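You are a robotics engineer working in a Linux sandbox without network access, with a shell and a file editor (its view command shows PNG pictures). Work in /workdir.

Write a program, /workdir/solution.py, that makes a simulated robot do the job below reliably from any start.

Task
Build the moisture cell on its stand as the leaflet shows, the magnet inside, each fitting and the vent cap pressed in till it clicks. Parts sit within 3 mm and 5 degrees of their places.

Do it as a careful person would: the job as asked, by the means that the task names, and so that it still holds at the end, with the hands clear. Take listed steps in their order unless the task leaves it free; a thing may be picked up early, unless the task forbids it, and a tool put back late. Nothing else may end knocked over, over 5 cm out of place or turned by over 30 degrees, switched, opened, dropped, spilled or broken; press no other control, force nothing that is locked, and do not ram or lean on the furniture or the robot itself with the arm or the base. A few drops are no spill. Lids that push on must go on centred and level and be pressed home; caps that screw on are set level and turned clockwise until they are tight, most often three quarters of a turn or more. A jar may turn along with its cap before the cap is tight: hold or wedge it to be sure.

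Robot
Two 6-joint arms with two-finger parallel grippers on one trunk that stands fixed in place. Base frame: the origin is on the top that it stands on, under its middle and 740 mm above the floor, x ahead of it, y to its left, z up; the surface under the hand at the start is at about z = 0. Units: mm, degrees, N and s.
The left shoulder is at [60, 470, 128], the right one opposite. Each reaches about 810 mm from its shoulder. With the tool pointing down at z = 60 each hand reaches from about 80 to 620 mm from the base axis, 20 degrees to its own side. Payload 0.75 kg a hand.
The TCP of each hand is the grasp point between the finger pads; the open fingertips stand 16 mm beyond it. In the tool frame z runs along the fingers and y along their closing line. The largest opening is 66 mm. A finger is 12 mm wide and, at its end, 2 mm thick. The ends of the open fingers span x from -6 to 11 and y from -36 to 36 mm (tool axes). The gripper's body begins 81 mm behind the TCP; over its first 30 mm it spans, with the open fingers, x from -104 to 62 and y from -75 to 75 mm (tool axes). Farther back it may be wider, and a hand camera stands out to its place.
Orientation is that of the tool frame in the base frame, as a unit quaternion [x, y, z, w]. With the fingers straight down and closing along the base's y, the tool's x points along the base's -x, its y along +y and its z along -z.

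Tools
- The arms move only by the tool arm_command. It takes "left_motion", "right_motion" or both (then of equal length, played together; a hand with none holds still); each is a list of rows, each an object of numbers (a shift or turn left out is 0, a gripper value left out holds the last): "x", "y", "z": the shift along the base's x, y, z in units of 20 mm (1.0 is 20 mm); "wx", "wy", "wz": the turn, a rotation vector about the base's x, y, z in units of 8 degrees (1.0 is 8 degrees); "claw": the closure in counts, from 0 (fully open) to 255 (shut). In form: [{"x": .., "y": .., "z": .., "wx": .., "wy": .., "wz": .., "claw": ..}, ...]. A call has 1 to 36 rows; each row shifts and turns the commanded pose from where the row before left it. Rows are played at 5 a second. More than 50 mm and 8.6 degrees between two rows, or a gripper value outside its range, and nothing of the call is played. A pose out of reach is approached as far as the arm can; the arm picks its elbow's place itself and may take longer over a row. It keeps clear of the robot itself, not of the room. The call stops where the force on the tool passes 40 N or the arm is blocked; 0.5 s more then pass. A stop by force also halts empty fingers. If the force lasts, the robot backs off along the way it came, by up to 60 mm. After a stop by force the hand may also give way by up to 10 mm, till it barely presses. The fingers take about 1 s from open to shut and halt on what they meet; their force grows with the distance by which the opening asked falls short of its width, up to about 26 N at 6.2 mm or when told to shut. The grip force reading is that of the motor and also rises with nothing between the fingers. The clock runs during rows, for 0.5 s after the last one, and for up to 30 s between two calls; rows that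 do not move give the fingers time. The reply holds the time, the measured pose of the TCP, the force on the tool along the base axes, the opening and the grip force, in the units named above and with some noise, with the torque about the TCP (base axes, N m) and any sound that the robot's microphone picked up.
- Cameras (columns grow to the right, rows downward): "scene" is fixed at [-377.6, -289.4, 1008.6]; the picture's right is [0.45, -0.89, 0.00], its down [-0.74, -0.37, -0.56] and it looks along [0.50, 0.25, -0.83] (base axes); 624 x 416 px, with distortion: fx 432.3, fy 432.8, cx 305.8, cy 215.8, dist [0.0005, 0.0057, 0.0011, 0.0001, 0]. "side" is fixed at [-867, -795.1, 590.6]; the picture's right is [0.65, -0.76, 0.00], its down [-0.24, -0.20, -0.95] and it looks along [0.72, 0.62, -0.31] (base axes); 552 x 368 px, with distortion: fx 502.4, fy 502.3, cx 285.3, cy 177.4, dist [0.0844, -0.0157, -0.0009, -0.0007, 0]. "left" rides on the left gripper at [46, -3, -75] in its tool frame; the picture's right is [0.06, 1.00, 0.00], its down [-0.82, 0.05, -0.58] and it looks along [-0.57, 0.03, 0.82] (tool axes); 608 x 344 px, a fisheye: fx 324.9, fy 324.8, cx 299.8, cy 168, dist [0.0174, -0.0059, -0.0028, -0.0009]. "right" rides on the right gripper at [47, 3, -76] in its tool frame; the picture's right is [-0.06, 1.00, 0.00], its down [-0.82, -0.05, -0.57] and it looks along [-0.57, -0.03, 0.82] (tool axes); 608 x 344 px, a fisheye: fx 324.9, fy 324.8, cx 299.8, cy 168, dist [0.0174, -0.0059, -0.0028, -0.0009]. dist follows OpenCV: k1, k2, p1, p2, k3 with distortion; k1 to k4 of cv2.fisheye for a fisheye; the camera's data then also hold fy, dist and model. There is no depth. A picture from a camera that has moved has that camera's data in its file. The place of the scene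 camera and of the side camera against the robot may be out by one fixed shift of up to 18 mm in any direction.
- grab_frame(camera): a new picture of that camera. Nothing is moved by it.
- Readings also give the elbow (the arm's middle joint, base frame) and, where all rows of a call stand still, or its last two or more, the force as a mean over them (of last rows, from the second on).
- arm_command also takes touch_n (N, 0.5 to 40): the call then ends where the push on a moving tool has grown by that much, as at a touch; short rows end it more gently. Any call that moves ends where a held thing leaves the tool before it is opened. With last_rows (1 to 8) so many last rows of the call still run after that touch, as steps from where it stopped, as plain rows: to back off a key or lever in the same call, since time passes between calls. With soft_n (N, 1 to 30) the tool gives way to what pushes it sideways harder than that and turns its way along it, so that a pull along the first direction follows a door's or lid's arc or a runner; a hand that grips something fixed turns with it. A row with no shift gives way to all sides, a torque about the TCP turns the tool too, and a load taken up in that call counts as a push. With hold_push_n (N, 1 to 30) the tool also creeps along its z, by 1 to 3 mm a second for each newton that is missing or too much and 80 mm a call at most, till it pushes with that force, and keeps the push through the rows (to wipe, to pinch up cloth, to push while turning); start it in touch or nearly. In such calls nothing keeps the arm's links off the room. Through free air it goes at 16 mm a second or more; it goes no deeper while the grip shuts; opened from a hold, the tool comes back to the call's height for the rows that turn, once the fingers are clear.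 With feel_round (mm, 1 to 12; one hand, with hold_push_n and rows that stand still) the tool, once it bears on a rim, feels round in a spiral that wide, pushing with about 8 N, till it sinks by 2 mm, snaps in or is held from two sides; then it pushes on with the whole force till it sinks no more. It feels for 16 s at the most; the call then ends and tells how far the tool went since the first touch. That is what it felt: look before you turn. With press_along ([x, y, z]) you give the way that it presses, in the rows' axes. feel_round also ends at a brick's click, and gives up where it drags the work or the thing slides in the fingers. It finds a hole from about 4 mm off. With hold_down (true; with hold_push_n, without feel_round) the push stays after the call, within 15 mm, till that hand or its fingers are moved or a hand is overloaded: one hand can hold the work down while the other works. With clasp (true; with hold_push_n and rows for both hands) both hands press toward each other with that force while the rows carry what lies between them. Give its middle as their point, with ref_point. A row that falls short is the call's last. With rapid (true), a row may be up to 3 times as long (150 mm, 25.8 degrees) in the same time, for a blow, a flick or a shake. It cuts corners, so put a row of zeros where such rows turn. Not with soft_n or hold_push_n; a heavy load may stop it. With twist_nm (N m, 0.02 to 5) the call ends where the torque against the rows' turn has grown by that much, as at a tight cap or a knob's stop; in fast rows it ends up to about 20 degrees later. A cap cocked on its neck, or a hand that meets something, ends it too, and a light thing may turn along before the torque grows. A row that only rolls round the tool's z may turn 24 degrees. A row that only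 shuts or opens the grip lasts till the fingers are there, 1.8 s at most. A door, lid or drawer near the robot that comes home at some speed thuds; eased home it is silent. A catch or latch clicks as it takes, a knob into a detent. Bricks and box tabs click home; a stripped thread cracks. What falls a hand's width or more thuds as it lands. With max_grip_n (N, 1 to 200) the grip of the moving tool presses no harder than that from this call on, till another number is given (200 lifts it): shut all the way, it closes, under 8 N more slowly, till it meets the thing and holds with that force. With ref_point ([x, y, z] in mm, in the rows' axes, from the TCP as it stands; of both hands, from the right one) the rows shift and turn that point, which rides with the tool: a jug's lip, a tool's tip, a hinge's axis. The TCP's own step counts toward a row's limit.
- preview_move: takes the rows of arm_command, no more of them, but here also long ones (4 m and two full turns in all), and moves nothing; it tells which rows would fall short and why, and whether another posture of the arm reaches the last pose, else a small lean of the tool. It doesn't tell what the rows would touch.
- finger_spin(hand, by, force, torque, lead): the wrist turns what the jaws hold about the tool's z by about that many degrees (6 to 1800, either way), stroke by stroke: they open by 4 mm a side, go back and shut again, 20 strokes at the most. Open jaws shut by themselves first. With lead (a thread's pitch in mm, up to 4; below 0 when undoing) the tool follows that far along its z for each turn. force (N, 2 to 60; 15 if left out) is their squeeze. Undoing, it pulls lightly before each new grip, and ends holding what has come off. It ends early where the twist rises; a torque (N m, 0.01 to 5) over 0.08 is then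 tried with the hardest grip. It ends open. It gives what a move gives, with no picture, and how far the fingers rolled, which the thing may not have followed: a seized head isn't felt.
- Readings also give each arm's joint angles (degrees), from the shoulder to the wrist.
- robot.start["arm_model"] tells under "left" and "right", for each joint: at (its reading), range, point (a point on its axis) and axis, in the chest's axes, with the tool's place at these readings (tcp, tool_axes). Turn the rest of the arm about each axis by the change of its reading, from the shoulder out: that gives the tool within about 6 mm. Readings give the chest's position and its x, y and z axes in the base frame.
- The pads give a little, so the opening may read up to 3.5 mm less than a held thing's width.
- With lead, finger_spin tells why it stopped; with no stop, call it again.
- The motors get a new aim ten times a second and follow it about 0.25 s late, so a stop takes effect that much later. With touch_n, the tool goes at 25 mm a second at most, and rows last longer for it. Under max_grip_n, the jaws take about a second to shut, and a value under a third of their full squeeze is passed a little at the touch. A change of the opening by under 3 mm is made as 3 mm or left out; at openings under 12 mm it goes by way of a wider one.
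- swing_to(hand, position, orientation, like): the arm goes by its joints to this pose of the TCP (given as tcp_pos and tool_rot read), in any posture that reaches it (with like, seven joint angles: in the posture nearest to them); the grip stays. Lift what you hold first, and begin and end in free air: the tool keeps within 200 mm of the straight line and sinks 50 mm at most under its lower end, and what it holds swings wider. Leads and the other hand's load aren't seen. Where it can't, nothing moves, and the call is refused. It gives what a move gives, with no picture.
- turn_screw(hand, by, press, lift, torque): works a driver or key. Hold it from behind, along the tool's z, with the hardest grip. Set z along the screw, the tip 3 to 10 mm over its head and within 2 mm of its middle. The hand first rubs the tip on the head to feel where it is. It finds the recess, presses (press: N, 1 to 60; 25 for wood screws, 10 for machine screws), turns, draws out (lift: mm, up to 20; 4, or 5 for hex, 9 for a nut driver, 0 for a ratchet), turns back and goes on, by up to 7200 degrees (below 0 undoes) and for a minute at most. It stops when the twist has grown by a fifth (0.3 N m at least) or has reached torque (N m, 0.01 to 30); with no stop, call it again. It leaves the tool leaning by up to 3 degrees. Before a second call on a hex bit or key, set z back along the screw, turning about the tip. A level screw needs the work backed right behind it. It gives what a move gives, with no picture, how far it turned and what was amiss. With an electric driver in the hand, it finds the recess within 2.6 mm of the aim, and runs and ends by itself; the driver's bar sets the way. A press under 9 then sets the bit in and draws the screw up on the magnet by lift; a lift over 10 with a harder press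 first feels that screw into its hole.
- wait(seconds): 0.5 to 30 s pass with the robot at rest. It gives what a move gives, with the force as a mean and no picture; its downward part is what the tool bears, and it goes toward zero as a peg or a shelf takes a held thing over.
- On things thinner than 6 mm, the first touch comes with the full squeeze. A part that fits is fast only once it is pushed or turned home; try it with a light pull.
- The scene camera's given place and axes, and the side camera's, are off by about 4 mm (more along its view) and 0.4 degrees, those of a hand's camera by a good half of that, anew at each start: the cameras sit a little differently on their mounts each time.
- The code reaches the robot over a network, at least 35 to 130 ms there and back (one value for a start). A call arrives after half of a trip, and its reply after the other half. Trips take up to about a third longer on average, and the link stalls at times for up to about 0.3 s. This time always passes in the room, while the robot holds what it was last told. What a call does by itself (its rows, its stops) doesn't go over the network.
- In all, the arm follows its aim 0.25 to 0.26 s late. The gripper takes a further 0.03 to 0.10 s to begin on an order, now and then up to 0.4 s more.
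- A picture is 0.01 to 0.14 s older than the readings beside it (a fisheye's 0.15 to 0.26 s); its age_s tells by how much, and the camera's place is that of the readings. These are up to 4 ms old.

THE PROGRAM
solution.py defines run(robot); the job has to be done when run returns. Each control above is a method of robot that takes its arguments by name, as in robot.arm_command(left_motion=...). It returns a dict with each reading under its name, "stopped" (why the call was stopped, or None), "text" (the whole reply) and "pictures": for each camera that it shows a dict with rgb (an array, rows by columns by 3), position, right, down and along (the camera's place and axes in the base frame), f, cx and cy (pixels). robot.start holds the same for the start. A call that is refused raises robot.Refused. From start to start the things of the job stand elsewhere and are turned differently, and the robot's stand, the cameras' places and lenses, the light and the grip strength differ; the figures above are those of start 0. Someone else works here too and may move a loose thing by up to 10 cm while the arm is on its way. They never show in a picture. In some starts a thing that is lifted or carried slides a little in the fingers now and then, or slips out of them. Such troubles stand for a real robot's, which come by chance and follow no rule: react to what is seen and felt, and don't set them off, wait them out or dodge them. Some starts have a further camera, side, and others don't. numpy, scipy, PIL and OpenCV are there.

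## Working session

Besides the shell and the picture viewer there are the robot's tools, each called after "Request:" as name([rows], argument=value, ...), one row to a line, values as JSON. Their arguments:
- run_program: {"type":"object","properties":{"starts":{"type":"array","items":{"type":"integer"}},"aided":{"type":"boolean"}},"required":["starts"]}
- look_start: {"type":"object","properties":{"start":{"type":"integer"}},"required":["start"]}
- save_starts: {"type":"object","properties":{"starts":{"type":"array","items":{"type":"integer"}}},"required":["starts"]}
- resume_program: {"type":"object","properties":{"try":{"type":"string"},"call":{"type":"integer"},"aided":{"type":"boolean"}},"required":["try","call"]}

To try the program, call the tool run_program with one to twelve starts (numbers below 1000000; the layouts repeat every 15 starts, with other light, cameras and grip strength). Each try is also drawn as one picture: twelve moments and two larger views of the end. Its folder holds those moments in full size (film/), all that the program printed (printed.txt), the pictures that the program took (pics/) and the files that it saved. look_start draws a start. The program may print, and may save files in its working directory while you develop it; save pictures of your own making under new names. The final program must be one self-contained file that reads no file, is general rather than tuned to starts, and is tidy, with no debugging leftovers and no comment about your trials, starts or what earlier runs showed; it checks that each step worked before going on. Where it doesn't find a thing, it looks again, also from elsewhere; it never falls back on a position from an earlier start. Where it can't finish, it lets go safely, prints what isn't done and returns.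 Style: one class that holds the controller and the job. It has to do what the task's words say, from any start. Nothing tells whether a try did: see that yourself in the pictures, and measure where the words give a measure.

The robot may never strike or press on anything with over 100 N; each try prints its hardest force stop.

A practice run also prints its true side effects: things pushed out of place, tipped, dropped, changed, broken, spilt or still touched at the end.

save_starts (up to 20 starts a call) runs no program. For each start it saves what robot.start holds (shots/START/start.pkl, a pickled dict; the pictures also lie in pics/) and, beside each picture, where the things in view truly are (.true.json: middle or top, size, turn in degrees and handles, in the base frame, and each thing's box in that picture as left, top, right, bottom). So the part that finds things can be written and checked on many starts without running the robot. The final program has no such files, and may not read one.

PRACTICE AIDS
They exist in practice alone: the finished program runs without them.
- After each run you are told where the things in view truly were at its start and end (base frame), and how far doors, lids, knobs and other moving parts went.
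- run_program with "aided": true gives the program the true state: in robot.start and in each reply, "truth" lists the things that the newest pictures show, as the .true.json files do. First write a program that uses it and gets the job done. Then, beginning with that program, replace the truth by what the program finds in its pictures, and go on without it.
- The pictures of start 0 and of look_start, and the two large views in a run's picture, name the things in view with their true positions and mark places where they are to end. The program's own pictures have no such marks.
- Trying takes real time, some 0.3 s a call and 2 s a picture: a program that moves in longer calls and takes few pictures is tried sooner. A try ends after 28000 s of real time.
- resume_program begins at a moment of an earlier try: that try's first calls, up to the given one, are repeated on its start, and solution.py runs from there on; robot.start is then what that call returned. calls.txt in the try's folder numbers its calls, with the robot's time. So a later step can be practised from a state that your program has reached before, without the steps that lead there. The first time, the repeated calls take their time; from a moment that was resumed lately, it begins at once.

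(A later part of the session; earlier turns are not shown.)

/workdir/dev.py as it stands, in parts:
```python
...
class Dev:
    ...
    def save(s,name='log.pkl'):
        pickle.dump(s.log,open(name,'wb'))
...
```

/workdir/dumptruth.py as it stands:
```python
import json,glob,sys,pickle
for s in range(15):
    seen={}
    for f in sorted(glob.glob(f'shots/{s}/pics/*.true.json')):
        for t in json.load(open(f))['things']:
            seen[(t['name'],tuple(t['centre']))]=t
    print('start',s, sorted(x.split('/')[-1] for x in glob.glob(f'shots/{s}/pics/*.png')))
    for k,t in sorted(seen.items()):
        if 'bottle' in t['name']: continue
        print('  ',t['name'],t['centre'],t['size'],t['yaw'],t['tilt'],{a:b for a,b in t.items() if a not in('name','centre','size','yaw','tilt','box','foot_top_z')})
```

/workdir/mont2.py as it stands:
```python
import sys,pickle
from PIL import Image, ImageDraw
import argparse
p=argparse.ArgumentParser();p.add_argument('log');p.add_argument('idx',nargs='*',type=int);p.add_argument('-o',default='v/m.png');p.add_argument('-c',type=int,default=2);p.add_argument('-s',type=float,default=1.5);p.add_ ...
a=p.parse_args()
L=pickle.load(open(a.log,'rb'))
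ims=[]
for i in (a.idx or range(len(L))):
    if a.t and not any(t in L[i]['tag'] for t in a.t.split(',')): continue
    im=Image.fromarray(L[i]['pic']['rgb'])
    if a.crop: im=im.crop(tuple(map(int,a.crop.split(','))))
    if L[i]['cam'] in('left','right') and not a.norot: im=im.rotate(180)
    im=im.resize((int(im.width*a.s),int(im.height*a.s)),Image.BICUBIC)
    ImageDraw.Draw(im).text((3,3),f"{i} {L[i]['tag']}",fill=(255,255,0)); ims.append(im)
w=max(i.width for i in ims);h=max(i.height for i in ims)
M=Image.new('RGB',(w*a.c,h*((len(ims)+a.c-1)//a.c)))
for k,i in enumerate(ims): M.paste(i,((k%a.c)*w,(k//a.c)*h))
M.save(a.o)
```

View /workdir/start0/pics/000_scene.png

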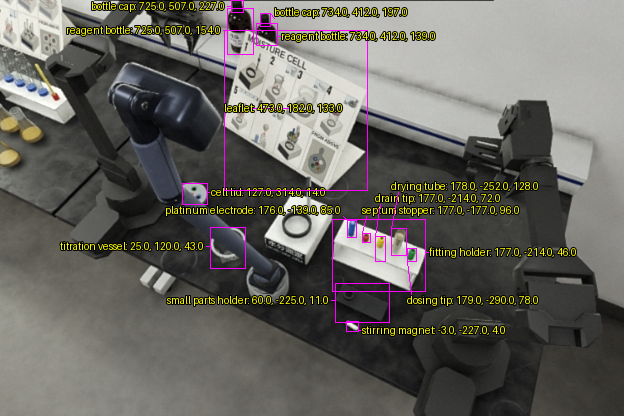

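```bash
cd /workdir; python3 dumptruth.py | sed 's/  */ /g' | cut -c1-150 | grep -v leaflet | awk '{print}' | head -190
```

```text
start 0 ['000_left.png', '000_right.png', '000_scene.png', '000_side.png']
 cell lid [127.0, 314.0, 14.0] [90.0, 125.0, 27.0] 144.0 0 {}
 dosing tip [179.0, -290.0, 78.0] [16.0, 16.0, 96.0] 91.0 0 {}
 drain tip [177.0, -214.0, 72.0] [16.0, 16.0, 108.0] 91.0 0 {}
 drying tube [178.0, -252.0, 128.0] [22.0, 22.0, 96.0] 91.0 0 {}
 fitting holder [177.0, -214.0, 46.0] [210.0, 70.0, 92.0] -89.0 0 {}
 platinum electrode [176.0, -139.0, 85.0] [16.0, 16.0, 118.0] 91.0 0 {}
 septum stopper [177.0, -177.0, 96.0] [16.0, 16.0, 32.0] 91.0 0 {}
 small parts holder [60.0, -225.0, 11.0] [120.0, 50.0, 22.0] -90.0 0 {}
 stirring magnet [-3.0, -227.0, 4.0] [30.0, 8.0, 8.0] -98.0 0 {}
 titration vessel [25.0, 120.0, 43.0] [82.0, 82.0, 86.0] 48.0 0 {}
 vent cap [247.0, -190.0, 12.0] [24.0, 24.0, 23.0] 150.0 0 {}
start 1 ['000_left.png', '000_right.png', '000_scene.png', '000_side.png']
 cell lid [39.0, 287.0, 14.0] [90.0, 125.0, 27.0] 179.0 0 {}
 dosing tip [153.0, -306.0, 78.0] [16.0, 16.0, 96.0] 82.0 0 {}
 drain tip [163.0, -231.0, 72.0] [16.0, 16.0, 108.0] 82.0 0 {}
 drying tube [158.0, -269.0, 128.0] [22.0, 22.0, 96.0] 82.0 0 {}
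 fitting holder [163.0, -231.0, 46.0] [210.0, 70.0, 92.0] -98.0 0 {}
 platinum electrode [174.0, -157.0, 85.0] [16.0, 16.0, 118.0] 82.0 0 {}
 septum stopper [169.0, -194.0, 96.0] [16.0, 16.0, 32.0] 82.0 0 {}
 small parts holder [60.0, -225.0, 11.0] [120.0, 50.0, 22.0] -90.0 0 {}
 stirring magnet [-3.0, -192.0, 4.0] [30.0, 8.0, 8.0] 91.0 0 {}
 titration vessel [162.0, 133.0, 43.0] [82.0, 82.0, 86.0] -59.0 0 {}
 vent cap [246.0, -259.0, 12.0] [24.0, 24.0, 23.0] 63.0 0 {}
start 2 ['000_left.png', '000_right.png', '000_scene.png', '000_side.png']
 cell lid [121.0, 284.0, 14.0] [90.0, 125.0, 27.0] -100.0 0 {}
 dosing tip [225.0, -379.0, 78.0] [16.0, 16.0, 96.0] 121.0 0 {}
 drain tip [186.0, -314.0, 72.0] [16.0, 16.0, 108.0] 121.0 0 {}
 drying tube [205.0, -346.0, 128.0] [22.0, 22.0, 96.0] 121.0 0 {}
 fitting holder [186.0, -314.0, 46.0] [210.0, 70.0, 92.0] -59.0 0 {}
 platinum electrode [147.0, -249.0, 85.0] [16.0, 16.0, 118.0] 121.0 0 {}
 septum stopper [167.0, -282.0, 96.0] [16.0, 16.0, 32.0] 121.0 0 {}
 small parts holder [33.0, -260.0, 11.0] [120.0, 50.0, 22.0] -59.0 0 {}
 stirring magnet [18.0, -260.0, 16.0] [30.0, 8.0, 8.0] -174.0 0 {}
 titration vessel [127.0, 130.0, 43.0] [82.0, 82.0, 86.0] -23.0 0 {}
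 vent cap [92.0, -145.0, 12.0] [24.0, 24.0, 23.0] -86.0 0 {}
start 3 ['000_left.png', '000_right.png', '000_scene.png', '000_side.png']
 cell lid [88.0, 263.0, 14.0] [90.0, 125.0, 27.0] -171.0 0 {}
 dosing tip [184.0, -361.0, 78.0] [16.0, 16.0, 96.0] 90.0 0 {}
 drain tip [184.0, -285.0, 72.0] [16.0, 16.0, 108.0] 90.0 0 {}
 drying tube [184.0, -323.0, 128.0] [22.0, 22.0, 96.0] 90.0 0 {}
 fitting holder [184.0, -285.0, 46.0] [210.0, 70.0, 92.0] -90.0 0 {}
 platinum electrode [184.0, -210.0, 85.0] [16.0, 16.0, 118.0] 90.0 0 {}
 septum stopper [184.0, -248.0, 96.0] [16.0, 16.0, 32.0] 90.0 0 {}
 small parts holder [60.0, -225.0, 11.0] [120.0, 50.0, 22.0] -90.0 0 {}
 stirring magnet [141.0, -131.0, 4.0] [30.0, 8.0, 8.0] -152.0 0 {}
 titration vessel [215.0, 139.0, 43.0] [82.0, 82.0, 86.0] -148.0 0 {}
 vent cap [255.0, -379.0, 12.0] [24.0, 24.0, 23.0] -142.0 0 {}
start 4 ['000_left.png', '000_right.png', '000_scene.png', '000_side.png']
 bath thermometer [240.0, 805.0, 101.0] [18.0, 18.0, 181.0] 90.0 0 {}
 cell lid [56.0, 131.0, 14.0] [90.0, 125.0, 27.0] -3.0 0 {}
 dosing tip [231.0, -412.0, 78.0] [16.0, 16.0, 96.0] 69.0 0 {}
 drain tip [258.0, -341.0, 72.0] [16.0, 16.0, 108.0] 69.0 0 {}
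 drying tube [244.0, -376.0, 128.0] [22.0, 22.0, 96.0] 69.0 0 {}
 fitting holder [258.0, -341.0, 46.0] [210.0, 70.0, 92.0] -111.0 0 {}
 platinum electrode [284.0, -271.0, 85.0] [16.0, 16.0, 118.0] 69.0 0 {}
 septum stopper [271.0, -306.0, 96.0] [16.0, 16.0, 32.0] 69.0 0 {}
 small parts holder [-1.0, -196.0, 11.0] [120.0, 50.0, 22.0] -116.0 0 {}
 stirring magnet [127.0, -215.0, 4.0] [30.0, 8.0, 8.0] -37.0 0 {}
 titration vessel [182.0, 51.0, 43.0] [82.0, 82.0, 86.0] -141.0 0 {}
 vent cap [61.0, -158.0, 12.0] [24.0, 24.0, 23.0] -132.0 0 {}
start 5 ['000_left.png', '000_right.png', '000_scene.png', '000_side.png']
 cell lid [258.0, 297.0, 14.0] [90.0, 125.0, 27.0] -42.0 0 {}
 dosing tip [194.0, -193.0, 78.0] [16.0, 16.0, 96.0] 61.0 0 {}
 drain tip [231.0, -126.0, 72.0] [16.0, 16.0, 108.0] 61.0 0 {}
 drying tube [213.0, -160.0, 128.0] [22.0, 22.0, 96.0] 61.0 0 {}
 fitting holder [231.0, -126.0, 46.0] [210.0, 70.0, 92.0] -119.0 0 {}
 platinum electrode [268.0, -61.0, 85.0] [16.0, 16.0, 118.0] 61.0 0 {}
 septum stopper [249.0, -94.0, 96.0] [16.0, 16.0, 32.0] 61.0 0 {}
 stirring magnet [163.0, -325.0, 4.0] [30.0, 8.0, 8.0] 131.0 0 {}
 titration vessel [21.0, 297.0, 43.0] [82.0, 82.0, 86.0] -169.0 0 {}
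 vent cap [37.0, -228.0, 12.0] [24.0, 24.0, 23.0] 179.0 0 {}
start 6 ['000_left.png', '000_right.png', '000_scene.png', '000_side.png']
 cell lid [6.0, 208.0, 14.0] [90.0, 125.0, 27.0] -90.0 0 {}
 dosing tip [320.0, -263.0, 78.0] [16.0, 16.0, 96.0] 124.0 0 {}
 drain tip [278.0, -200.0, 72.0] [16.0, 16.0, 108.0] 124.0 0 {}
 drying tube [299.0, -231.0, 128.0] [22.0, 22.0, 96.0] 124.0 0 {}
 fitting holder [278.0, -200.0, 46.0] [210.0, 70.0, 92.0] -56.0 0 {}
 platinum electrode [235.0, -138.0, 85.0] [16.0, 16.0, 118.0] 124.0 0 {}
 septum stopper [257.0, -169.0, 96.0] [16.0, 16.0, 32.0] 124.0 0 {}
 small parts holder [77.0, -280.0, 11.0] [120.0, 50.0, 22.0] -119.0 0 {}
 stirring magnet [88.0, -323.0, 4.0] [30.0, 8.0, 8.0] 68.0 0 {}
 titration vessel [148.0, 192.0, 43.0] [82.0, 82.0, 86.0] 121.0 0 {}
 vent cap [20.0, -135.0, 12.0] [24.0, 24.0, 23.0] -36.0 0 {}
start 7 ['000_left.png', '000_right.png', '000_scene.png', '000_side.png']
 cell lid [244.0, 306.0, 14.0] [90.0, 125.0, 27.0] -61.0 0 {}
 dosing tip [155.0, -158.0, 78.0] [16.0, 16.0, 96.0] 58.0 0 {}
 drain tip [196.0, -93.0, 72.0] [16.0, 16.0, 108.0] 58.0 0 {}
 drying tube [176.0, -125.0, 128.0] [22.0, 22.0, 96.0] 58.0 0 {}
 fitting holder [196.0, -93.0, 46.0] [210.0, 70.0, 92.0] -122.0 0 {}
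 platinum electrode [236.0, -30.0, 85.0] [16.0, 16.0, 118.0] 58.0 0 {}
 septum stopper [216.0, -62.0, 96.0] [16.0, 16.0, 32.0] 58.0 0 {}
 small parts holder [60.0, -125.0, 11.0] [120.0, 50.0, 22.0] -90.0 0 {}
 stirring magnet [11.0, -225.0, 4.0] [30.0, 8.0, 8.0] -99.0 0 {}
 titration vessel [20.0, 243.0, 43.0] [82.0, 82.0, 86.0] -99.0 0 {}
 vent cap [265.0, -238.0, 12.0] [24.0, 24.0, 23.0] 127.0 0 {}
start 8 ['000_left.png', '000_right.png', '000_scene.png', '000_side.png']
 cell lid [9.0, 169.0, 14.0] [90.0, 125.0, 27.0] -164.0 0 {}
 dosing tip [156.0, -264.0, 78.0] [16.0, 16.0, 96.0] 59.0 0 {}
 drain tip [196.0, -199.0, 72.0] [16.0, 16.0, 108.0] 59.0 0 {}
 drying tube [176.0, -231.0, 128.0] [22.0, 22.0, 96.0] 59.0 0 {}
 fitting holder [196.0, -199.0, 46.0] [210.0, 70.0, 92.0] -121.0 0 {}
 platinum electrode [234.0, -135.0, 85.0] [16.0, 16.0, 118.0] 59.0 0 {}
 septum stopper [215.0, -167.0, 96.0] [16.0, 16.0, 32.0] 59.0 0 {}
 small parts holder [60.0, -125.0, 11.0] [120.0, 50.0, 22.0] -90.0 0 {}
 stirring magnet [234.0, -3.0, 4.0] [30.0, 8.0, 8.0] -56.0 0 {}
 titration vessel [133.0, 314.0, 43.0] [82.0, 82.0, 86.0] 20.0 0 {}
 vent cap [124.0, -22.0, 12.0] [24.0, 24.0, 23.0] -155.0 0 {}
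start 9 ['000_left.png', '000_right.png', '000_scene.png', '000_side.png']
 cell lid [8.0, 252.0, 14.0] [90.0, 125.0, 27.0] -168.0 0 {}
 dosing tip [278.0, -272.0, 78.0] [16.0, 16.0, 96.0] 87.0 0 {}
 drain tip [281.0, -196.0, 72.0] [16.0, 16.0, 108.0] 87.0 0 {}
 drying tube [280.0, -234.0, 128.0] [22.0, 22.0, 96.0] 87.0 0 {}
 fitting holder [281.0, -196.0, 46.0] [210.0, 70.0, 92.0] -93.0 0 {}
 platinum electrode [285.0, -121.0, 85.0] [16.0, 16.0, 118.0] 87.0 0 {}
 septum stopper [283.0, -159.0, 96.0] [16.0, 16.0, 32.0] 87.0 0 {}
 small parts holder [60.0, -125.0, 11.0] [120.0, 50.0, 22.0] -90.0 0 {}
 stirring magnet [190.0, -88.0, 4.0] [30.0, 8.0, 8.0] -72.0 0 {}
 titration vessel [187.0, 239.0, 43.0] [82.0, 82.0, 86.0] -62.0 0 {}
 vent cap [1.0, -168.0, 12.0] [24.0, 24.0, 23.0] -42.0 0 {}
start 10 ['000_left.png', '000_right.png', '000_scene.png', '000_side.png']
 cell lid [59.0, 262.0, 14.0] [90.0, 125.0, 27.0] 3.0 0 {}
 dosing tip [137.0, -220.0, 78.0] [16.0, 16.0, 96.0] 87.0 0 {}
 drain tip [141.0, -144.0, 72.0] [16.0, 16.0, 108.0] 87.0 0 {}
 drying tube [139.0, -182.0, 128.0] [22.0, 22.0, 96.0] 87.0 0 {}
 fitting holder [141.0, -144.0, 46.0] [210.0, 70.0, 92.0] -93.0 0 {}
 platinum electrode [146.0, -69.0, 85.0] [16.0, 16.0, 118.0] 87.0 0 {}
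 septum stopper [144.0, -107.0, 96.0] [16.0, 16.0, 32.0] 87.0 0 {}
 small parts holder [60.0, -125.0, 11.0] [120.0, 50.0, 22.0] -90.0 0 {}
 stirring magnet [2.0, -328.0, 4.0] [30.0, 8.0, 8.0] -16.0 0 {}
 titration vessel [206.0, 239.0, 43.0] [82.0, 82.0, 86.0] -3.0 0 {}
 vent cap [270.0, -96.0, 12.0] [24.0, 24.0, 23.0] 118.0 0 {}
start 11 ['000_left.png', '000_right.png', '000_scene.png', '000_side.png']
 cell lid [191.0, 340.0, 14.0] [90.0, 125.0, 27.0] -5.0 0 {}
 dosing tip [239.0, -367.0, 78.0] [16.0, 16.0, 96.0] 66.0 0 {}
 drain tip [269.0, -297.0, 72.0] [16.0, 16.0, 108.0] 66.0 0 {}
 drying tube [254.0, -332.0, 128.0] [22.0, 22.0, 96.0] 66.0 0 {}
 fitting holder [269.0, -297.0, 46.0] [210.0, 70.0, 92.0] -114.0 0 {}
 platinum electrode [299.0, -228.0, 85.0] [16.0, 16.0, 118.0] 66.0 0 {}
 septum stopper [284.0, -263.0, 96.0] [16.0, 16.0, 32.0] 66.0 0 {}
 stirring magnet [227.0, -125.0, 4.0] [30.0, 8.0, 8.0] -10.0 0 {}
 titration vessel [157.0, 168.0, 43.0] [82.0, 82.0, 86.0] -180.0 0 {}
 vent cap [234.0, -86.0, 12.0] [24.0, 24.0, 23.0] -71.0 0 {}
start 12 ['000_left.png', '000_right.png', '000_scene.png', '000_side.png']
 cell lid [18.0, 287.0, 14.0] [90.0, 125.0, 27.0] -97.0 0 {}
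 dosing tip [308.0, -257.0, 78.0] [16.0, 16.0, 96.0] 129.0 0 {}
 drain tip [260.0, -198.0, 72.0] [16.0, 16.0, 108.0] 129.0 0 {}
 drying tube [284.0, -227.0, 128.0] [22.0, 22.0, 96.0] 129.0 0 {}
 fitting holder [260.0, -198.0, 46.0] [210.0, 70.0, 92.0] -51.0 0 {}
 platinum electrode [213.0, -139.0, 85.0] [16.0, 16.0, 118.0] 129.0 0 {}
 septum stopper [237.0, -169.0, 96.0] [16.0, 16.0, 32.0] 129.0 0 {}
 small parts holder [60.0, -125.0, 11.0] [120.0, 50.0, 22.0] -90.0 0 {}
 stirring magnet [122.0, -171.0, 4.0] [30.0, 8.0, 8.0] -111.0 0 {}
 titration vessel [220.0, 287.0, 43.0] [82.0, 82.0, 86.0] 105.0 0 {}
 vent cap [56.0, -242.0, 12.0] [24.0, 24.0, 23.0] 92.0 0 {}
start 13 ['000_left.png', '000_right.png', '000_scene.png', '000_side.png']
 cell lid [114.0, 313.0, 14.0] [90.0, 125.0, 27.0] -90.0 0 {}
 dosing tip [232.0, -369.0, 78.0] [16.0, 16.0, 96.0] 77.0 0 {}
 drain tip [249.0, -295.0, 72.0] [16.0, 16.0, 108.0] 77.0 0 {}
 drying tube [240.0, -332.0, 128.0] [22.0, 22.0, 96.0] 77.0 0 {}
 fitting holder [249.0, -295.0, 46.0] [210.0, 70.0, 92.0] -103.0 0 {}
 platinum electrode [266.0, -221.0, 85.0] [16.0, 16.0, 118.0] 77.0 0 {}
 septum stopper [257.0, -258.0, 96.0] [16.0, 16.0, 32.0] 77.0 0 {}
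 stirring magnet [38.0, -115.0, 4.0] [30.0, 8.0, 8.0] -1.0 180 {}
 titration vessel [196.0, 165.0, 43.0] [82.0, 82.0, 86.0] 122.0 0 {}
 vent cap [187.0, -81.0, 12.0] [24.0, 24.0, 23.0] 108.0 0 {}
start 14 ['000_left.png', '000_right.png', '000_scene.png', '000_side.png']
 cell lid [228.0, 442.0, 14.0] [90.0, 125.0, 27.0] -6.0 0 {}
 dosing tip [171.0, -212.0, 78.0] [16.0, 16.0, 96.0] 79.0 0 {}
 drain tip [185.0, -138.0, 72.0] [16.0, 16.0, 108.0] 79.0 0 {}
 drying tube [178.0, -175.0, 128.0] [22.0, 22.0, 96.0] 79.0 0 {}
 fitting holder [185.0, -138.0, 46.0] [210.0, 70.0, 92.0] -101.0 0 {}
 platinum electrode [200.0, -64.0, 85.0] [16.0, 16.0, 118.0] 79.0 0 {}
 septum stopper [192.0, -102.0, 96.0] [16.0, 16.0, 32.0] 79.0 0 {}
 small parts holder [60.0, -125.0, 11.0] [120.0, 50.0, 22.0] -90.0 0 {}
 stirring magnet [390.0, -85.0, 4.0] [30.0, 8.0, 8.0] -42.0 0 {}
 titration vessel [21.0, 241.0, 43.0] [82.0, 82.0, 86.0] -177.0 0 {}
 vent cap [138.0, 192.0, 12.0] [24.0, 24.0, 23.0] -141.0 0 {}
```

```bash
cd /workdir; python3 mont2.py runs/004_start1/log.pkl 1 5 9 11 14 22 25 27 29 31 -c 2 -s 1.3 -o v/m.png
```

```text
(no output)
```

View /workdir/v/m.png

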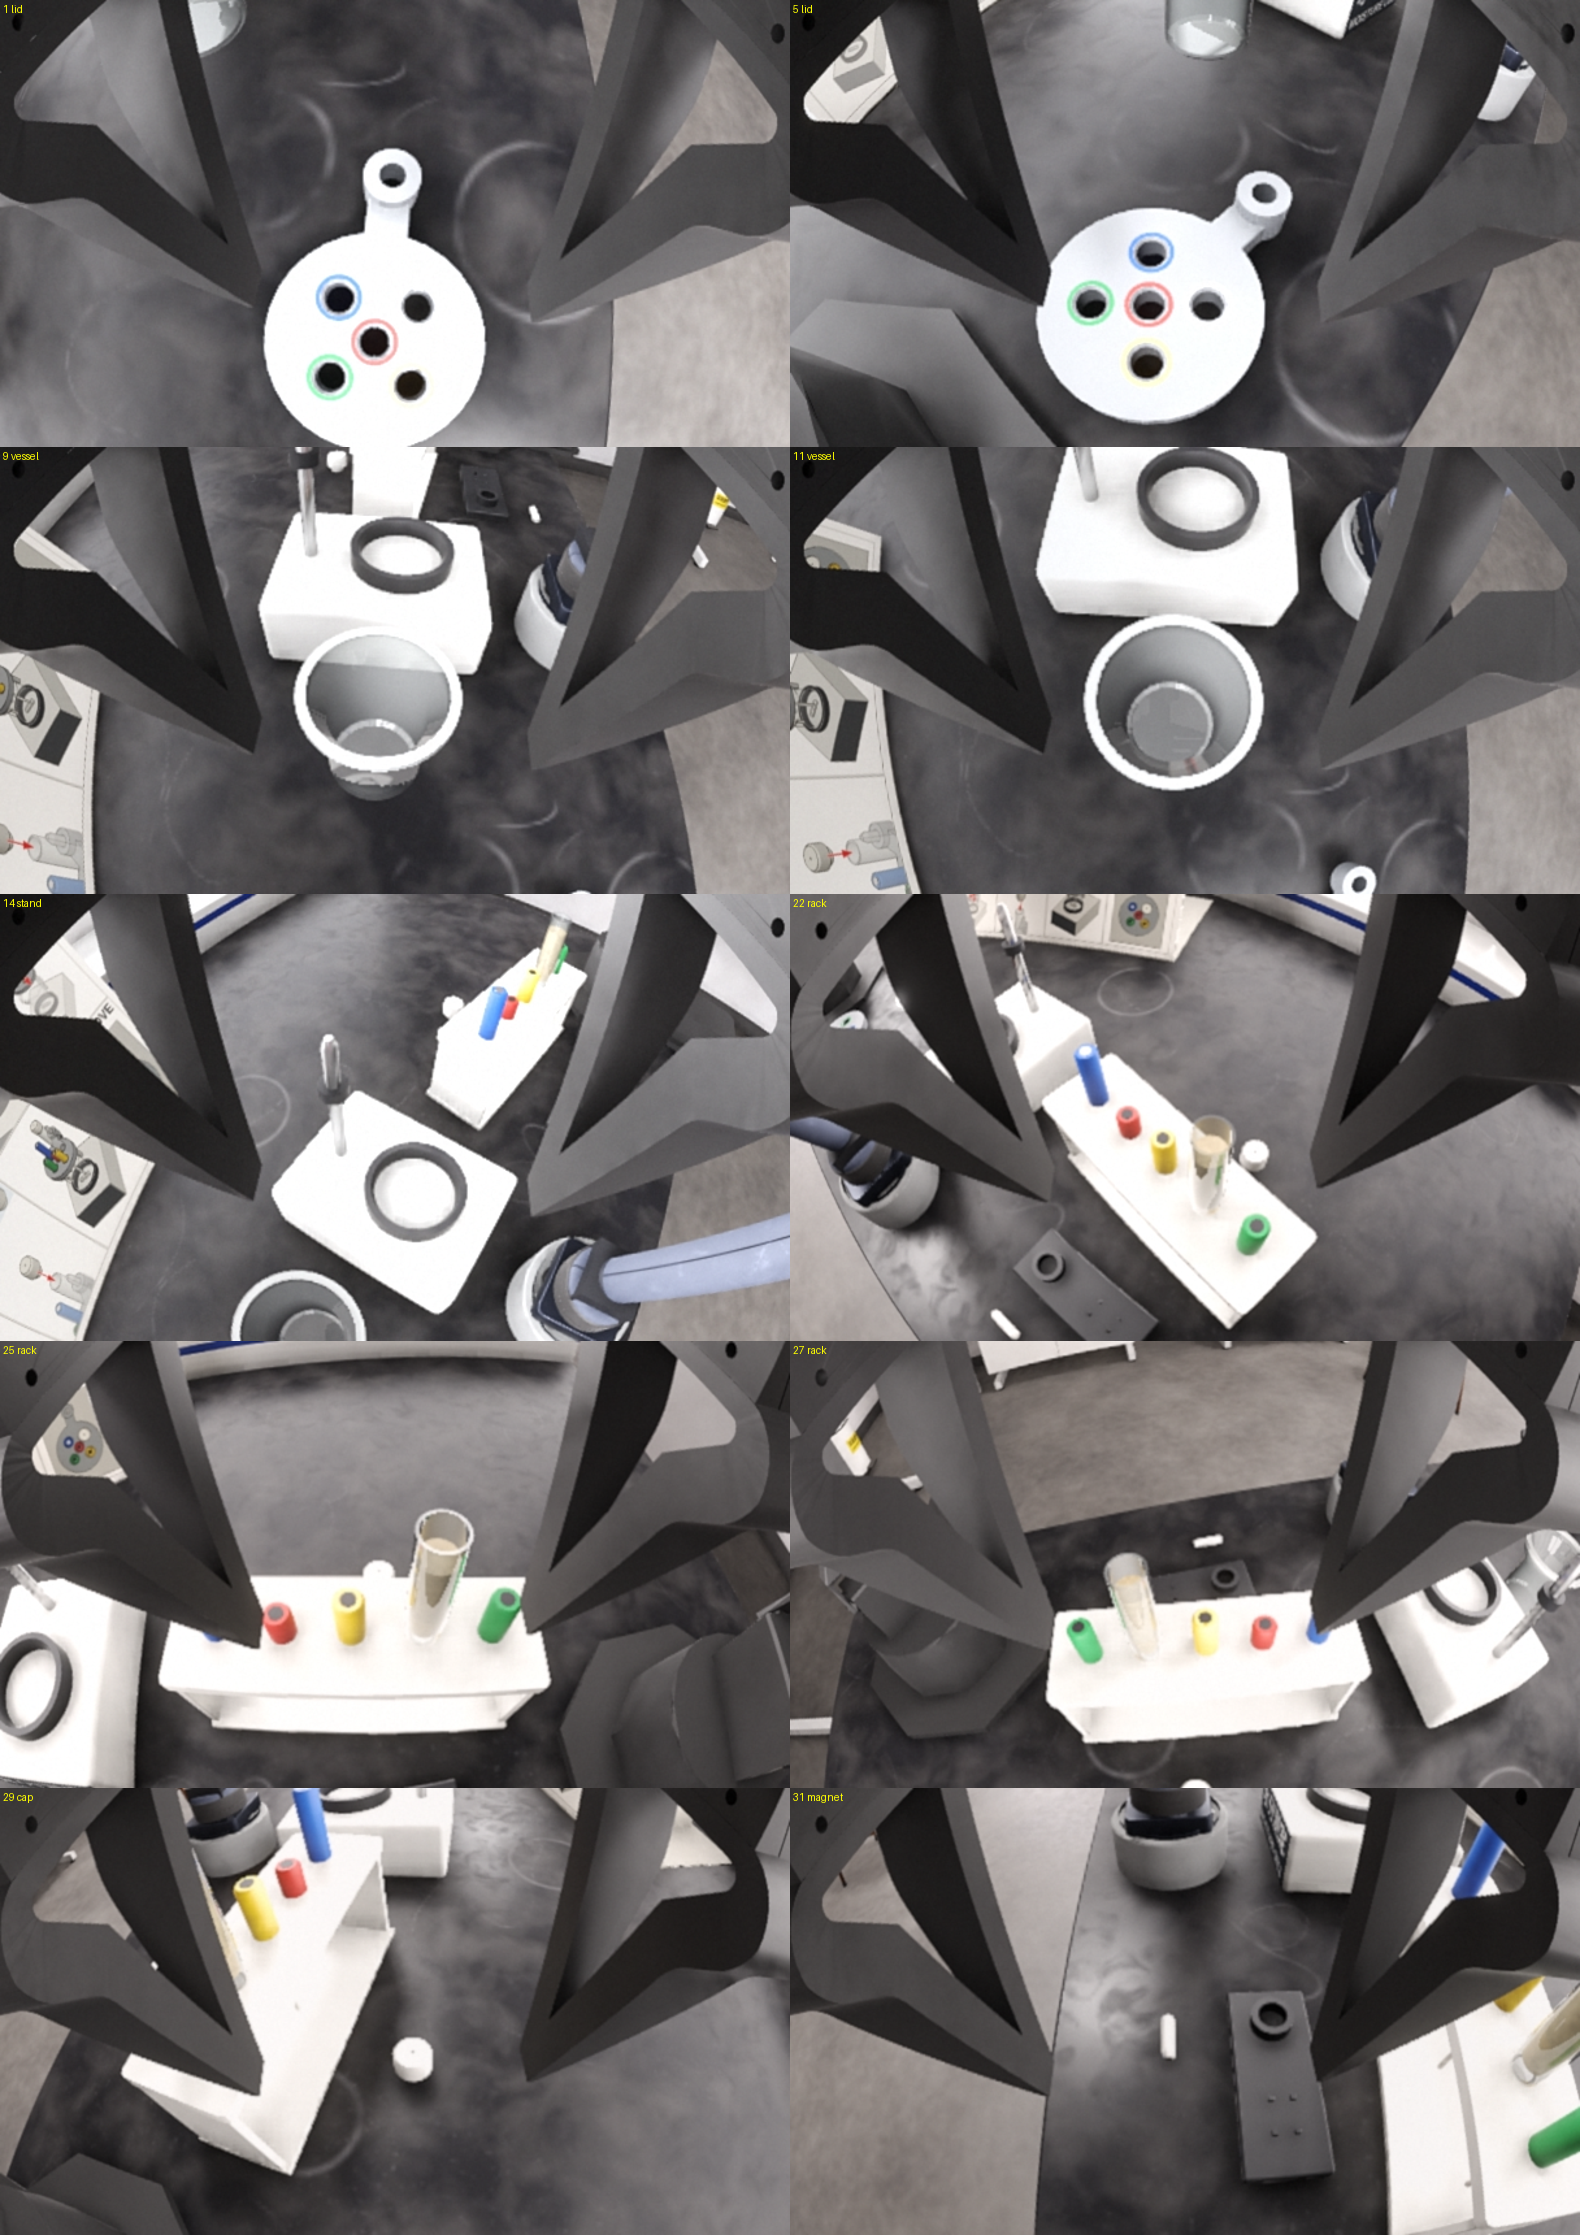

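```bash
cd /workdir; python3 -c "
import pickle,numpy as np
np.set_printoptions(precision=3,suppress=True,linewidth=160)
for s in (0,3):
  d=pickle.load(open(f'shots/{s}/start.pkl','rb'))
  print([k for k in d if k not in('text',)]) if s==0 else 0
  for h in('right',):
    m=d['arm_model'][h]
    for k,v in m.items(): print(k,np.array(v).round(3).tolist())
  print({k:v for k,v in d['pictures']['right'].items() if k!='rgb'})
  print(d['chest position'],d['chest axes'])
"; cat m_steps.py; cat m_st2.py; cat m_cal.py
```

```text
['stopped', 'time_s', 'left_tcp_pos', 'left_tool_rot', 'left_ft_force', 'left_wrist_torque', 'left_opening', 'left_grasp_force', 'left_joint angles', 'left_elbow', 'right_tcp_pos', 'right_tool_rot', 'right_ft_force', 'right_wrist_torque', 'right_opening', 'right_grasp_force', 'right_joint angles', 'right_elbow', 'chest position', 'chest axes', 'pictures', 'arm_model']
at [21.22, -20.69, 0.0, 97.46, 0.21, 104.29, 21.17]
range [[-175.0, 175.0], [-104.0, 70.0], [0.0, 0.0], [2.0, 178.0], [-175.0, 175.0], [-105.0, 126.0], [-175.0, 175.0]]
point [[60.0, -470.0, -48.0], [60.0, -470.0, 0.0], [60.0, -470.0, 0.0], [13.1, -488.2, 301.7], [194.6, -417.7, 347.5], [285.4, -382.5, 370.3], [283.4, -382.8, 265.6]]
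axis [[0.0, 0.0, 1.0], [-0.362, 0.932, 0.0], [0.0, 0.0, 0.0], [-0.362, 0.932, 0.0], [0.908, 0.352, 0.229], [-0.363, 0.932, 0.004], [-0.019, -0.003, -1.0]]
from meas import *
T,M=pickle.load(open('runs/006_start1/steps.pkl','rb'));m=M['right']
J=[0,1,3,4,5,6]
def chain(q):
    R=np.eye(3);t=np.zeros(3);A=[];P=[]
    for k,j in enumerate(J):
        a=R@np.array(m['axis'][j]);a/=np.linalg.norm(a);p=R@np.array(m['point'][j])+t
        r=Rot.from_rotvec(a*(q[k]-m['at'][j]),degrees=True).as_matrix();R=r@R;t=r@(t-p)+p;A.append(a);P.append(p+[0,0,128])
    return np.array(A),np.array(P),R@np.array(m['tcp'])+t+[0,0,128]
prev=None
for i,(pc,Rc,pm,Rm,q,F,Tq,t) in enumerate(T):
    q=np.array(q)[J];A,P,tcp=chain(q)
    Jm=np.array([np.r_[np.radians(1)*np.cross(a,tcp-p),a] for a,p in zip(A,P)]).T
    e=np.linalg.solve(Jm,np.r_[pc-pm,Rot.from_matrix(Rc@Rm.T).as_rotvec(degrees=True)])
    if prev is not None:
        dq=np.linalg.solve(Jm,np.r_[pm-prev[0],Rot.from_matrix(Rm@prev[1].T).as_rotvec(degrees=True)])
        if (i<36 and i%2) or (66<i<99 and i%2) or 99<=i<115: print(i,pc-T[0][0],pm-T[0][0],'lag',e,'dq',dq)
    prev=(pm,Rm)
from meas import *
L=pickle.load(open('runs/004_start1/log.pkl','rb'))
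def model(g,eye):
    o=[];H=g['h']
    P,N,T=boxsil(((-60,90),(-55,55),(5,55)),eye,14)
    r=g['r'];P=np.stack([np.interp(P[:,0],[-60,90],[g['x0']+r,g['x0']+g['l']-r]),P[:,1]/55*(g['w']-r),np.interp(P[:,2],[5,55],[r+g['z0'],H-r])],1)
    m=np.cross(T,P-eye);m/=np.linalg.norm(m,axis=1,keepdims=True);m*=np.sign((m*N).sum(1))[:,None]
    o.append(((P+r*m,m,T),'g',1,1))
    o.append((arc((0,0),g['ro'],H+g['hr'],eye,'far',24),'g',-1,-1));o.append((arc((0,0),g['ro'],H,eye,'near',24),'g',-1,-1))
    o.append((arc((0,0),g['ri'],H,eye,'far',16,.35),'g',1,1));o.append((arc((0,0),g['ri'],H+g['hr2'],eye,'near',16,.35),'g',1,1))
    o.append((arc((g['e'],0),10,H+g['c0'],eye,'near',8,.3),'g',-1,-1))
    o.append((sides((g['e'],0),g['rod'],H+2,H+25,eye,6),'g',-1,-1))
    return o
g=dict(x0=-65,l=160,w=60,h=60,z0=0,r=4,ro=38,hr=14,ri=31,hr2=12,c0=78,rod=5,e=68)
V=mkviews(L,[13,14,15,16,17,18,19,20,11,10],np.array([152,0,0]),0)
for v in V: coarse(v,model,g,50)
g=bundle(V,model,g,[k for k in g if k not in('w','h')])
for v in V: print(v['i'],v['Rz']@v['x'][:3],v['Rz']@v['x'][3:6],v['x'][6])
def model(g,eye):
    o=[]
    o.append((arc((0,0),41,86,eye,'far',40),'g',1,1));o.append((arc((0,0),41,g['zb'],eye,'near',30),'g',1,1))
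    o.append((arc((0,0),g['ri'],86,eye,'all',40),'g',-1,-1))
    o.append((arc((0,0),g['rb'],0,eye,'near',20),'g',1,1))
    o.append((sides((0,0),g['rb'],3,25,eye,8),'g',1,1))
    return o
g=dict(zb=82,ri=34.5,rb=30)
V=mkviews(L,[8,9,10,11,12,17,18,19,20],np.array([162,133,0]),0)
for v in V: coarse(v,model,g,50)
g=bundle(V,model,g,list(g))
for v in V: print(v['i'],v['Rz']@v['x'][:3],v['Rz']@v['x'][3:6],v['x'][6])
show(V[:8],model,g,'v/m.png',size=160,s=3,cols=4)
def model(g,eye):
    o=[]
    o.append((boxsil(((-g['l'],g['l']),(-35,35),(g['z0'],92)),eye,10),'g',1,1))
    for k,h in ((-2,52),(-1,20),(0,34),(2,34)):
        o.append((sides((k*g['p'],0),g['r'],94,90+h,eye,6),'s',1,0))
        o.append((arc((k*g['p'],0),g['r'],g['zb'],eye,'near',6),'s',1,0))
    return o
g=dict(l=105,p=38,r=8,zb=92,z0=86)
V=mkviews(L,[21,22,23,24,25,26,27,28],np.array([163.4,-231.4,0]),-98)
for v in V: coarse(v,model,g,50)
g=bundle(V,model,g,['p','r','zb'])
for v in V: print(v['i'],v['Rz']@v['x'][:3],v['Rz']@v['x'][3:6],v['x'][6])
show(V[:8],model,g,'v/b.png',size=250,s=2,cols=4)
from meas import *
import sys,io,contextlib
def model(g,eye):
    o=[]
    o.append((rbox(((-65,95),(-60,60),(1,60)),5,eye,14),'g',1,1))
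    o.append((arc((0,0),38,74,eye,'far',24),'g',-1,-1));o.append((arc((0,0),38,60,eye,'near',24),'g',-1,-1))
    o.append((arc((0,0),31,60,eye,'far',16,.35),'g',1,1));o.append((arc((0,0),31,71,eye,'near',16,.35),'g',1,1))
    o.append((arc((68,0),10,136.5,eye,'near',8,.3),'g',-1,-1))
    o.append((sides((68,0),5,62,85,eye,6),'g',-1,-1))
    return o
out={}
for s,y in((1,0),(4,-100),(5,100),(9,100)):
    L=pickle.load(open(f'runs/005_start{s}/log.pkl','rb'))
    V=mkviews(L,range(44),np.array([150,y,0]),0)
    for v in V:
        coarse(v,model,{},50)
        with contextlib.redirect_stdout(io.StringIO()): bundle([v],model,{},[])
        p,R=posed(v['c'],v['x']);e=np.concatenate([(((v['c'].projc((P-p)@R)-u)*n).sum(1))[ok] for ((P,N,T),*_),(u,n,ok) in zip(model({},p),v['obs'])])
        v['inl']=(abs(e)<.7).sum()
    out[s]=dict(model=L[-1]['read']['arm_model'],v=[dict(h=L[v['i']]['cam'],read=L[v['i']]['read'],p0=v['c'].p+[150,y,0],R0=v['c'].R,x=v['x'],inl=v['inl']) for v in V])
    print(s,[v['inl'].item() for v in V])
pickle.dump(out,open('v/cal.pkl','wb'))Traceback (most recent call last):
  File "<string>", line 9, in <module>
    for k,v in m.items(): print(k,np.array(v).round(3).tolist())
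                                  ~~~~~~~~~~~~~~~~~^^^
numpy._core._exceptions._UFuncOutputCastingError: Cannot cast ufunc 'multiply' output from dtype('float64') to dtype('bool') with casting rule 'same_kind'
```

```bash
cd /workdir; python3 -c "
import pickle,numpy as np
for s in (0,3):
  d=pickle.load(open(f'shots/{s}/start.pkl','rb'))
  m=d['arm_model']['right']
  print({k:v for k,v in m.items() if k not in('range','axis')})
  print({k:v for k,v in d['pictures']['right'].items() if k!='rgb'})
  print(d['chest position'],d['chest axes'])
"; python3 m_steps.py | cut -c1-170 | head -40
```

```text
{'at': [21.22, -20.69, 0.0, 97.46, 0.21, 104.29, 21.17], 'point': [[60.0, -470.0, -48.0], [60.0, -470.0, 0.0], [60.0, -470.0, 0.0], [13.1, -488.2, 301.7], [194.6, -417.7, 347.5], [285.4, -382.5, 370.3], [283.4, -382.8, 265.6]], 'slides': [False, False, False, False, False, False, False], 'tcp': [281.7, -383.2, 170.6], 'tool_axes': [[-0.9998, -0.001, 0.0179], [-0.001, 1.0, -0.0034], [-0.0179, -0.0034, -0.9998]]}
{'position': array([ 234.7, -380.2,  374.8]), 'right': array([ 0.0586,  0.9983, -0.0042]), 'down': array([ 0.8269, -0.0462,  0.5604]), 'along': array([ 0.5592, -0.0363, -0.8282]), 'f': 324.9, 'cx': 299.8, 'cy': 168.0, 'fy': 324.8, 'dist': array([ 0.0174, -0.0059, -0.0028, -0.0009]), 'model': 'fisheye', 'age_s': 0.21}
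[0.1, -0.1, 128.0] [[1.0, 0.0004, 0.0], [-0.0004, 1.0, 0.0], [0.0, 0.0, 1.0]]
{'at': [35.46, -13.44, 0.0, 76.57, -0.16, 117.7, 35.33], 'point': [[60.0, -470.0, -48.0], [60.0, -470.0, 0.0], [60.0, -470.0, 0.0], [50.4, -476.9, 305.7], [195.7, -373.4, 396.1], [268.4, -321.6, 441.3], [267.3, -322.7, 336.5]], 'slides': [False, False, False, False, False, False, False], 'tcp': [266.4, -323.7, 241.5], 'tool_axes': [[-1.0, -0.0001, 0.0096], [-0.0002, 0.9999, -0.0105], [-0.0096, -0.0105, -0.9999]]}
{'position': array([ 221.8, -320.3,  445.2]), 'right': array([ 0.0592,  0.9982, -0.0117]), 'down': array([ 0.8227, -0.0421,  0.5669]), 'along': array([ 0.5654, -0.0432, -0.8237]), 'f': 324.9, 'cx': 299.8, 'cy': 168.0, 'fy': 324.8, 'dist': array([ 0.0174, -0.0059, -0.0028, -0.0009]), 'model': 'fisheye', 'age_s': 0.169}
[-0.1, -0.1, 128.0] [[1.0, 0.0004, 0.0], [-0.0004, 1.0, 0.0], [0.0, 0.0, 1.0]]
1 [0. 0. 0.] [  1.7  -2.8 -10.9] lag [ 0.45 -0.24 -1.38 -0.57  0.55  0.41] dq [ 0.02  0.01 -0.03 -0.02  0.02  0.03]
3 [1. 0. 0.] [ 1.6 -2.  -9.3] lag [ 0.22 -0.18 -1.25 -0.33  0.63  0.16] dq [ 0.06 -0.02 -0.13 -0.08 -0.11  0.01]
5 [3. 0. 0.] [ 1.1 -1.1 -8.4] lag [-0.15 -0.24 -1.   -0.18  0.44  0.15] dq [ 0.    0.09 -0.2   0.11  0.14 -0.31]
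7 [5. 0. 0.] [ 2.8 -1.3 -7.4] lag [-0.07 -0.18 -0.87 -0.53  0.22  0.54] dq [-0.4   0.   -0.02  0.51  0.   -0.71]
9 [7. 0. 0.] [ 4.4 -1.8 -7.1] lag [-0.23 -0.05 -0.98 -0.14  0.25  0.12] dq [-0.09 -0.05  0.04 -0.17 -0.03  0.07]
11 [9. 0. 0.] [ 6.5 -2.2 -6.8] lag [-0.19  0.03 -1.01 -0.16  0.2   0.17] dq [-0.2  -0.01 -0.04  0.17  0.07 -0.27]
13 [9. 0. 0.] [ 6.7 -2.  -6.7] lag [-0.17 -0.01 -0.94 -0.18  0.17  0.2 ] dq [ 0.    0.02 -0.04 -0.    0.02  0.01]
15 [7. 0. 0.] [ 7.3 -2.1 -6.7] lag [ 0.22 -0.14 -0.78 -0.39  0.05  0.68] dq [-0.04  0.02 -0.03 -0.09  0.08  0.  ]
17 [5. 0. 0.] [ 6.4 -1.5 -6.5] lag [ 0.31 -0.25 -0.65 -0.31  0.11  0.56] dq [ 0.22  0.06 -0.08 -0.2   0.02  0.31]
19 [3. 0. 0.] [ 5.  -1.3 -6.7] lag [ 0.4  -0.31 -0.62 -0.4   0.14  0.69] dq [-0. -0. -0.  0. -0. -0.]
21 [1. 0. 0.] [ 3.2 -0.7 -6.6] lag [ 0.42 -0.42 -0.48 -0.41  0.11  0.7 ] dq [ 0.09  0.01 -0.04 -0.08  0.02  0.13]
23 [-1.  0.  0.] [ 1.4 -0.3 -6.5] lag [ 0.46 -0.55 -0.26 -0.51 -0.08  0.71] dq [ 0.07  0.   -0.   -0.06 -0.    0.1 ]
25 [-3.  0.  0.] [-0.6 -0.2 -6.7] lag [ 0.42 -0.59 -0.24 -0.4  -0.1   0.7 ] dq [ 0.02 -0.    0.   -0.01 -0.    0.02]
27 [-5.  0.  0.] [-2.2  0.  -6.8] lag [ 0.45 -0.6  -0.29 -0.33  0.04  0.69] dq [ 0.21 -0.08  0.14 -0.27 -0.15  0.32]
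29 [-5.  0.  0.] [-4.1  0.4 -7.5] lag [ 0.16 -0.65 -0.32 -0.18  0.06  0.34] dq [ 0.02 -0.    0.   -0.01 -0.    0.02]
31 [-3.  0.  0.] [-4.5  0.5 -7.4] lag [-0.18 -0.56 -0.42 -0.04  0.12  0.03] dq [-0.01  0.   -0.02  0.17 -0.02 -0.18]
33 [-1.  0.  0.] [-3.1  0.2 -7.4] lag [-0.24 -0.52 -0.43 -0.08  0.   -0.01] dq [-0.3   0.01 -0.01  0.26  0.01 -0.41]
35 [0. 1. 0.] [-2.8 -0.2 -7.5] lag [-0.25 -0.3  -0.66 -0.19 -0.11  0.12] dq [-0.    0.04 -0.12 -0.03  0.28 -0.  ]
67 [0. 0. 1.] [-1.1 -3.2 -7. ] lag [ 0.05  0.05 -1.19 -0.33  0.17  0.4 ] dq [ 0.07  0.06 -0.22 -0.26  0.22  0.37]
69 [0. 0. 3.] [-0.9 -2.3 -4.1] lag [ 0.09 -0.03 -1.   -0.46  0.21  0.67] dq [-0.1   0.   -0.13  0.18 -0.02 -0.34]
71 [0. 0. 5.] [-0.9 -2.  -3.2] lag [ 0.08 -0.09 -1.13 -0.46  0.41  0.66] dq [-0.02 -0.01  0.02  0.02 -0.   -0.03]
73 [0. 0. 7.] [-0.6 -1.9 -1.7] lag [ 0.12 -0.19 -1.05 -0.46  0.28  0.69] dq [ 0.02  0.01 -0.12 -0.05  0.25  0.04]
75 [0. 0. 9.] [-0.7 -1.5  0.7] lag [ 0.09 -0.25 -0.91 -0.43  0.2   0.64] dq [ 0.01  0.04 -0.35 -0.02  0.31  0.03]
77 [0. 0. 9.] [-0.6 -1.6  0.8] lag [ 0.11 -0.23 -0.91 -0.44  0.18  0.67] dq [-0.   -0.   -0.02 -0.    0.02  0.  ]
79 [0. 0. 7.] [-0.4 -0.8  1.3] lag [ 0.07 -0.23 -0.54 -0.3   0.07  0.47] dq [ 0.06  0.04 -0.05 -0.18 -0.1   0.22]
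81 [0. 0. 5.] [-0.4 -0.8  0.6] lag [ 0.03 -0.18 -0.39 -0.17 -0.05  0.37] dq [ 0.01 -0.05  0.24  0.   -0.2  -0.  ]
83 [0. 0. 3.] [ 0.  -0.2 -0.7] lag [ 0.07 -0.22 -0.29 -0.19  0.07  0.33] dq [-0.04  0.08  0.18  0.04 -0.26 -0.07]
85 [0. 0. 1.] [-0.1 -0.3 -1.5] lag [ 0.06 -0.11 -0.24 -0.22  0.06  0.33] dq [ 0.    0.    0.02  0.   -0.02 -0.  ]
87 [ 0.  0. -1.] [ 0.1 -0.4 -3.2] lag [ 0.1  -0.09 -0.2  -0.25  0.01  0.39] dq [-0.02 -0.03  0.08  0.05 -0.2  -0.05]
89 [ 0.  0. -3.] [-0.1 -0.4 -5. ] lag [ 0.07 -0.09 -0.17 -0.22 -0.03  0.34] dq [-0.02 -0.01  0.06  0.05 -0.2  -0.04]
91 [ 0.  0. -5.] [ 0.  -0.5 -7.8] lag [ 0.11 -0.11 -0.27 -0.32  0.03  0.34] dq [-0.02 -0.04  0.62  0.05 -0.49  0.12]
93 [ 0.  0. -5.] [-0.1 -0.6 -8.6] lag [ 0.1  -0.11 -0.43 -0.31  0.19  0.33] dq [ 0.    0.    0.02  0.   -0.02 -0.  ]
95 [ 0.  0. -3.] [-0.4 -1.1 -9.3] lag [ 0.11 -0.17 -0.76 -0.44  0.33  0.5 ] dq [ 0.04  0.05 -0.06 -0.07  0.16  0.07]
97 [ 0.  0. -1.] [-0.5 -1.8 -9.7] lag [ 0.15 -0.22 -1.05 -0.55  0.37  0.61] dq [-0.04  0.01 -0.06  0.1   0.34 -0.09]
99 [ 0.63 -0.66  3.2 ] [-0.3 -2.  -8.2] lag [ 0.14 -0.49 -1.12 -0.69  0.35  0.54] dq [-0.1  -0.02 -0.14  0.27  0.19 -0.65]
100 [ 6.52  4.74 -3.52] [  1.3   1.3 -10.4] lag [-0.35  0.48 -1.67 -0.63  0.7   0.41] dq [-0.01  0.96 -0.9  -0.33  0.48 -0.04]
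101 [-11.63  -1.09  -6.23] [-11.7  -0.1 -15.4] lag [ 0.21 -0.97 -0.14 -0.76 -0.19  0.83] dq [ 2.38 -0.41  1.28 -2.54 -0.5   4.11]
102 [ 2.06  5.21 -0.64] [ -2.9   3.5 -10.8] lag [-0.71 -0.23 -1.2   0.49  0.28 -0.68] dq [-1.6  -0.11  0.21  2.12 -2.28 -3.16]
103 [ 4.52  0.47 -3.72] [  0.2  -1.4 -10.6] lag [-0.4   0.09 -1.17 -0.28  0.44  0.28] dq [-0.71  0.05 -0.82  0.58  2.54 -1.14]
104 [-5.05 -1.05 -0.8 ] [ -3.6   0.2 -10.7] lag [ 0.3  -1.07 -0.15 -0.48 -0.11  0.81] dq [ 0.38 -0.13  0.43  0.45 -0.92  0.6 ]
```

```bash
cd /workdir; python3 dumptruth.py | grep -E "leaflet|start" | sed 's/  */ /g' | cut -c1-110 | paste - - | sed "s/\['000_left.png', '000_right.png', //"; python3 - <<'E'
from PIL import Image
ims=[Image.open(f'/workdir/shots/{s}/pics/000_side.png').crop((100,0,552,300)) for s in (0,4,7,14)]
M=Image.new('RGB',(452*2*2,300*2*2))
for k,i in enumerate(ims): M.paste(i.resize((904,600),Image.BICUBIC),(k%2*904,k//2*600))
M.resize((1500,995)).save('/workdir/v/m.png')
E
```

```text
start 0 '000_scene.png', '000_side.png']	 leaflet [473.0, 182.0, 133.0] [420.0, 193.0, 265.0] -102.0 0 {}
start 1 '000_scene.png', '000_side.png']	 leaflet [451.0, 220.0, 133.0] [420.0, 193.0, 265.0] -70.0 0 {}
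start 2 '000_scene.png', '000_side.png']	 leaflet [405.0, 223.0, 133.0] [420.0, 193.0, 265.0] -83.0 0 {}
start 3 '000_scene.png', '000_side.png']	 leaflet [438.0, 256.0, 133.0] [420.0, 193.0, 265.0] -102.0 0 {}
start 4 '000_scene.png', '000_side.png']	 leaflet [410.0, 145.0, 133.0] [420.0, 193.0, 265.0] -87.0 0 {}
start 5 '000_scene.png', '000_side.png']	 leaflet [500.0, 303.0, 133.0] [420.0, 193.0, 265.0] -92.0 0 {}
start 6 '000_scene.png', '000_side.png']	 leaflet [357.0, 359.0, 133.0] [420.0, 193.0, 265.0] -101.0 0 {}
start 7 '000_scene.png', '000_side.png']	 leaflet [459.0, 374.0, 133.0] [420.0, 193.0, 265.0] -96.0 0 {}
start 8 '000_scene.png', '000_side.png']	 leaflet [369.0, 376.0, 133.0] [420.0, 193.0, 265.0] -87.0 0 {}
start 9 '000_scene.png', '000_side.png']	 leaflet [399.0, 366.0, 133.0] [420.0, 193.0, 265.0] -81.0 0 {}
start 10 '000_scene.png', '000_side.png']	 leaflet [420.0, 293.0, 133.0] [420.0, 193.0, 265.0] -102.0 0 {}
start 11 '000_scene.png', '000_side.png']	 leaflet [414.0, 169.0, 133.0] [420.0, 193.0, 265.0] -81.0 0 {}
start 12 '000_scene.png', '000_side.png']	 leaflet [446.0, 258.0, 133.0] [420.0, 193.0, 265.0] -107.0 0 {}
start 13 '000_scene.png', '000_side.png']	 leaflet [421.0, 201.0, 133.0] [420.0, 193.0, 265.0] -104.0 0 {}
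start 14 '000_scene.png', '000_side.png']	 leaflet [449.0, 393.0, 133.0] [420.0, 193.0, 265.0] -97.0 0 {}
```

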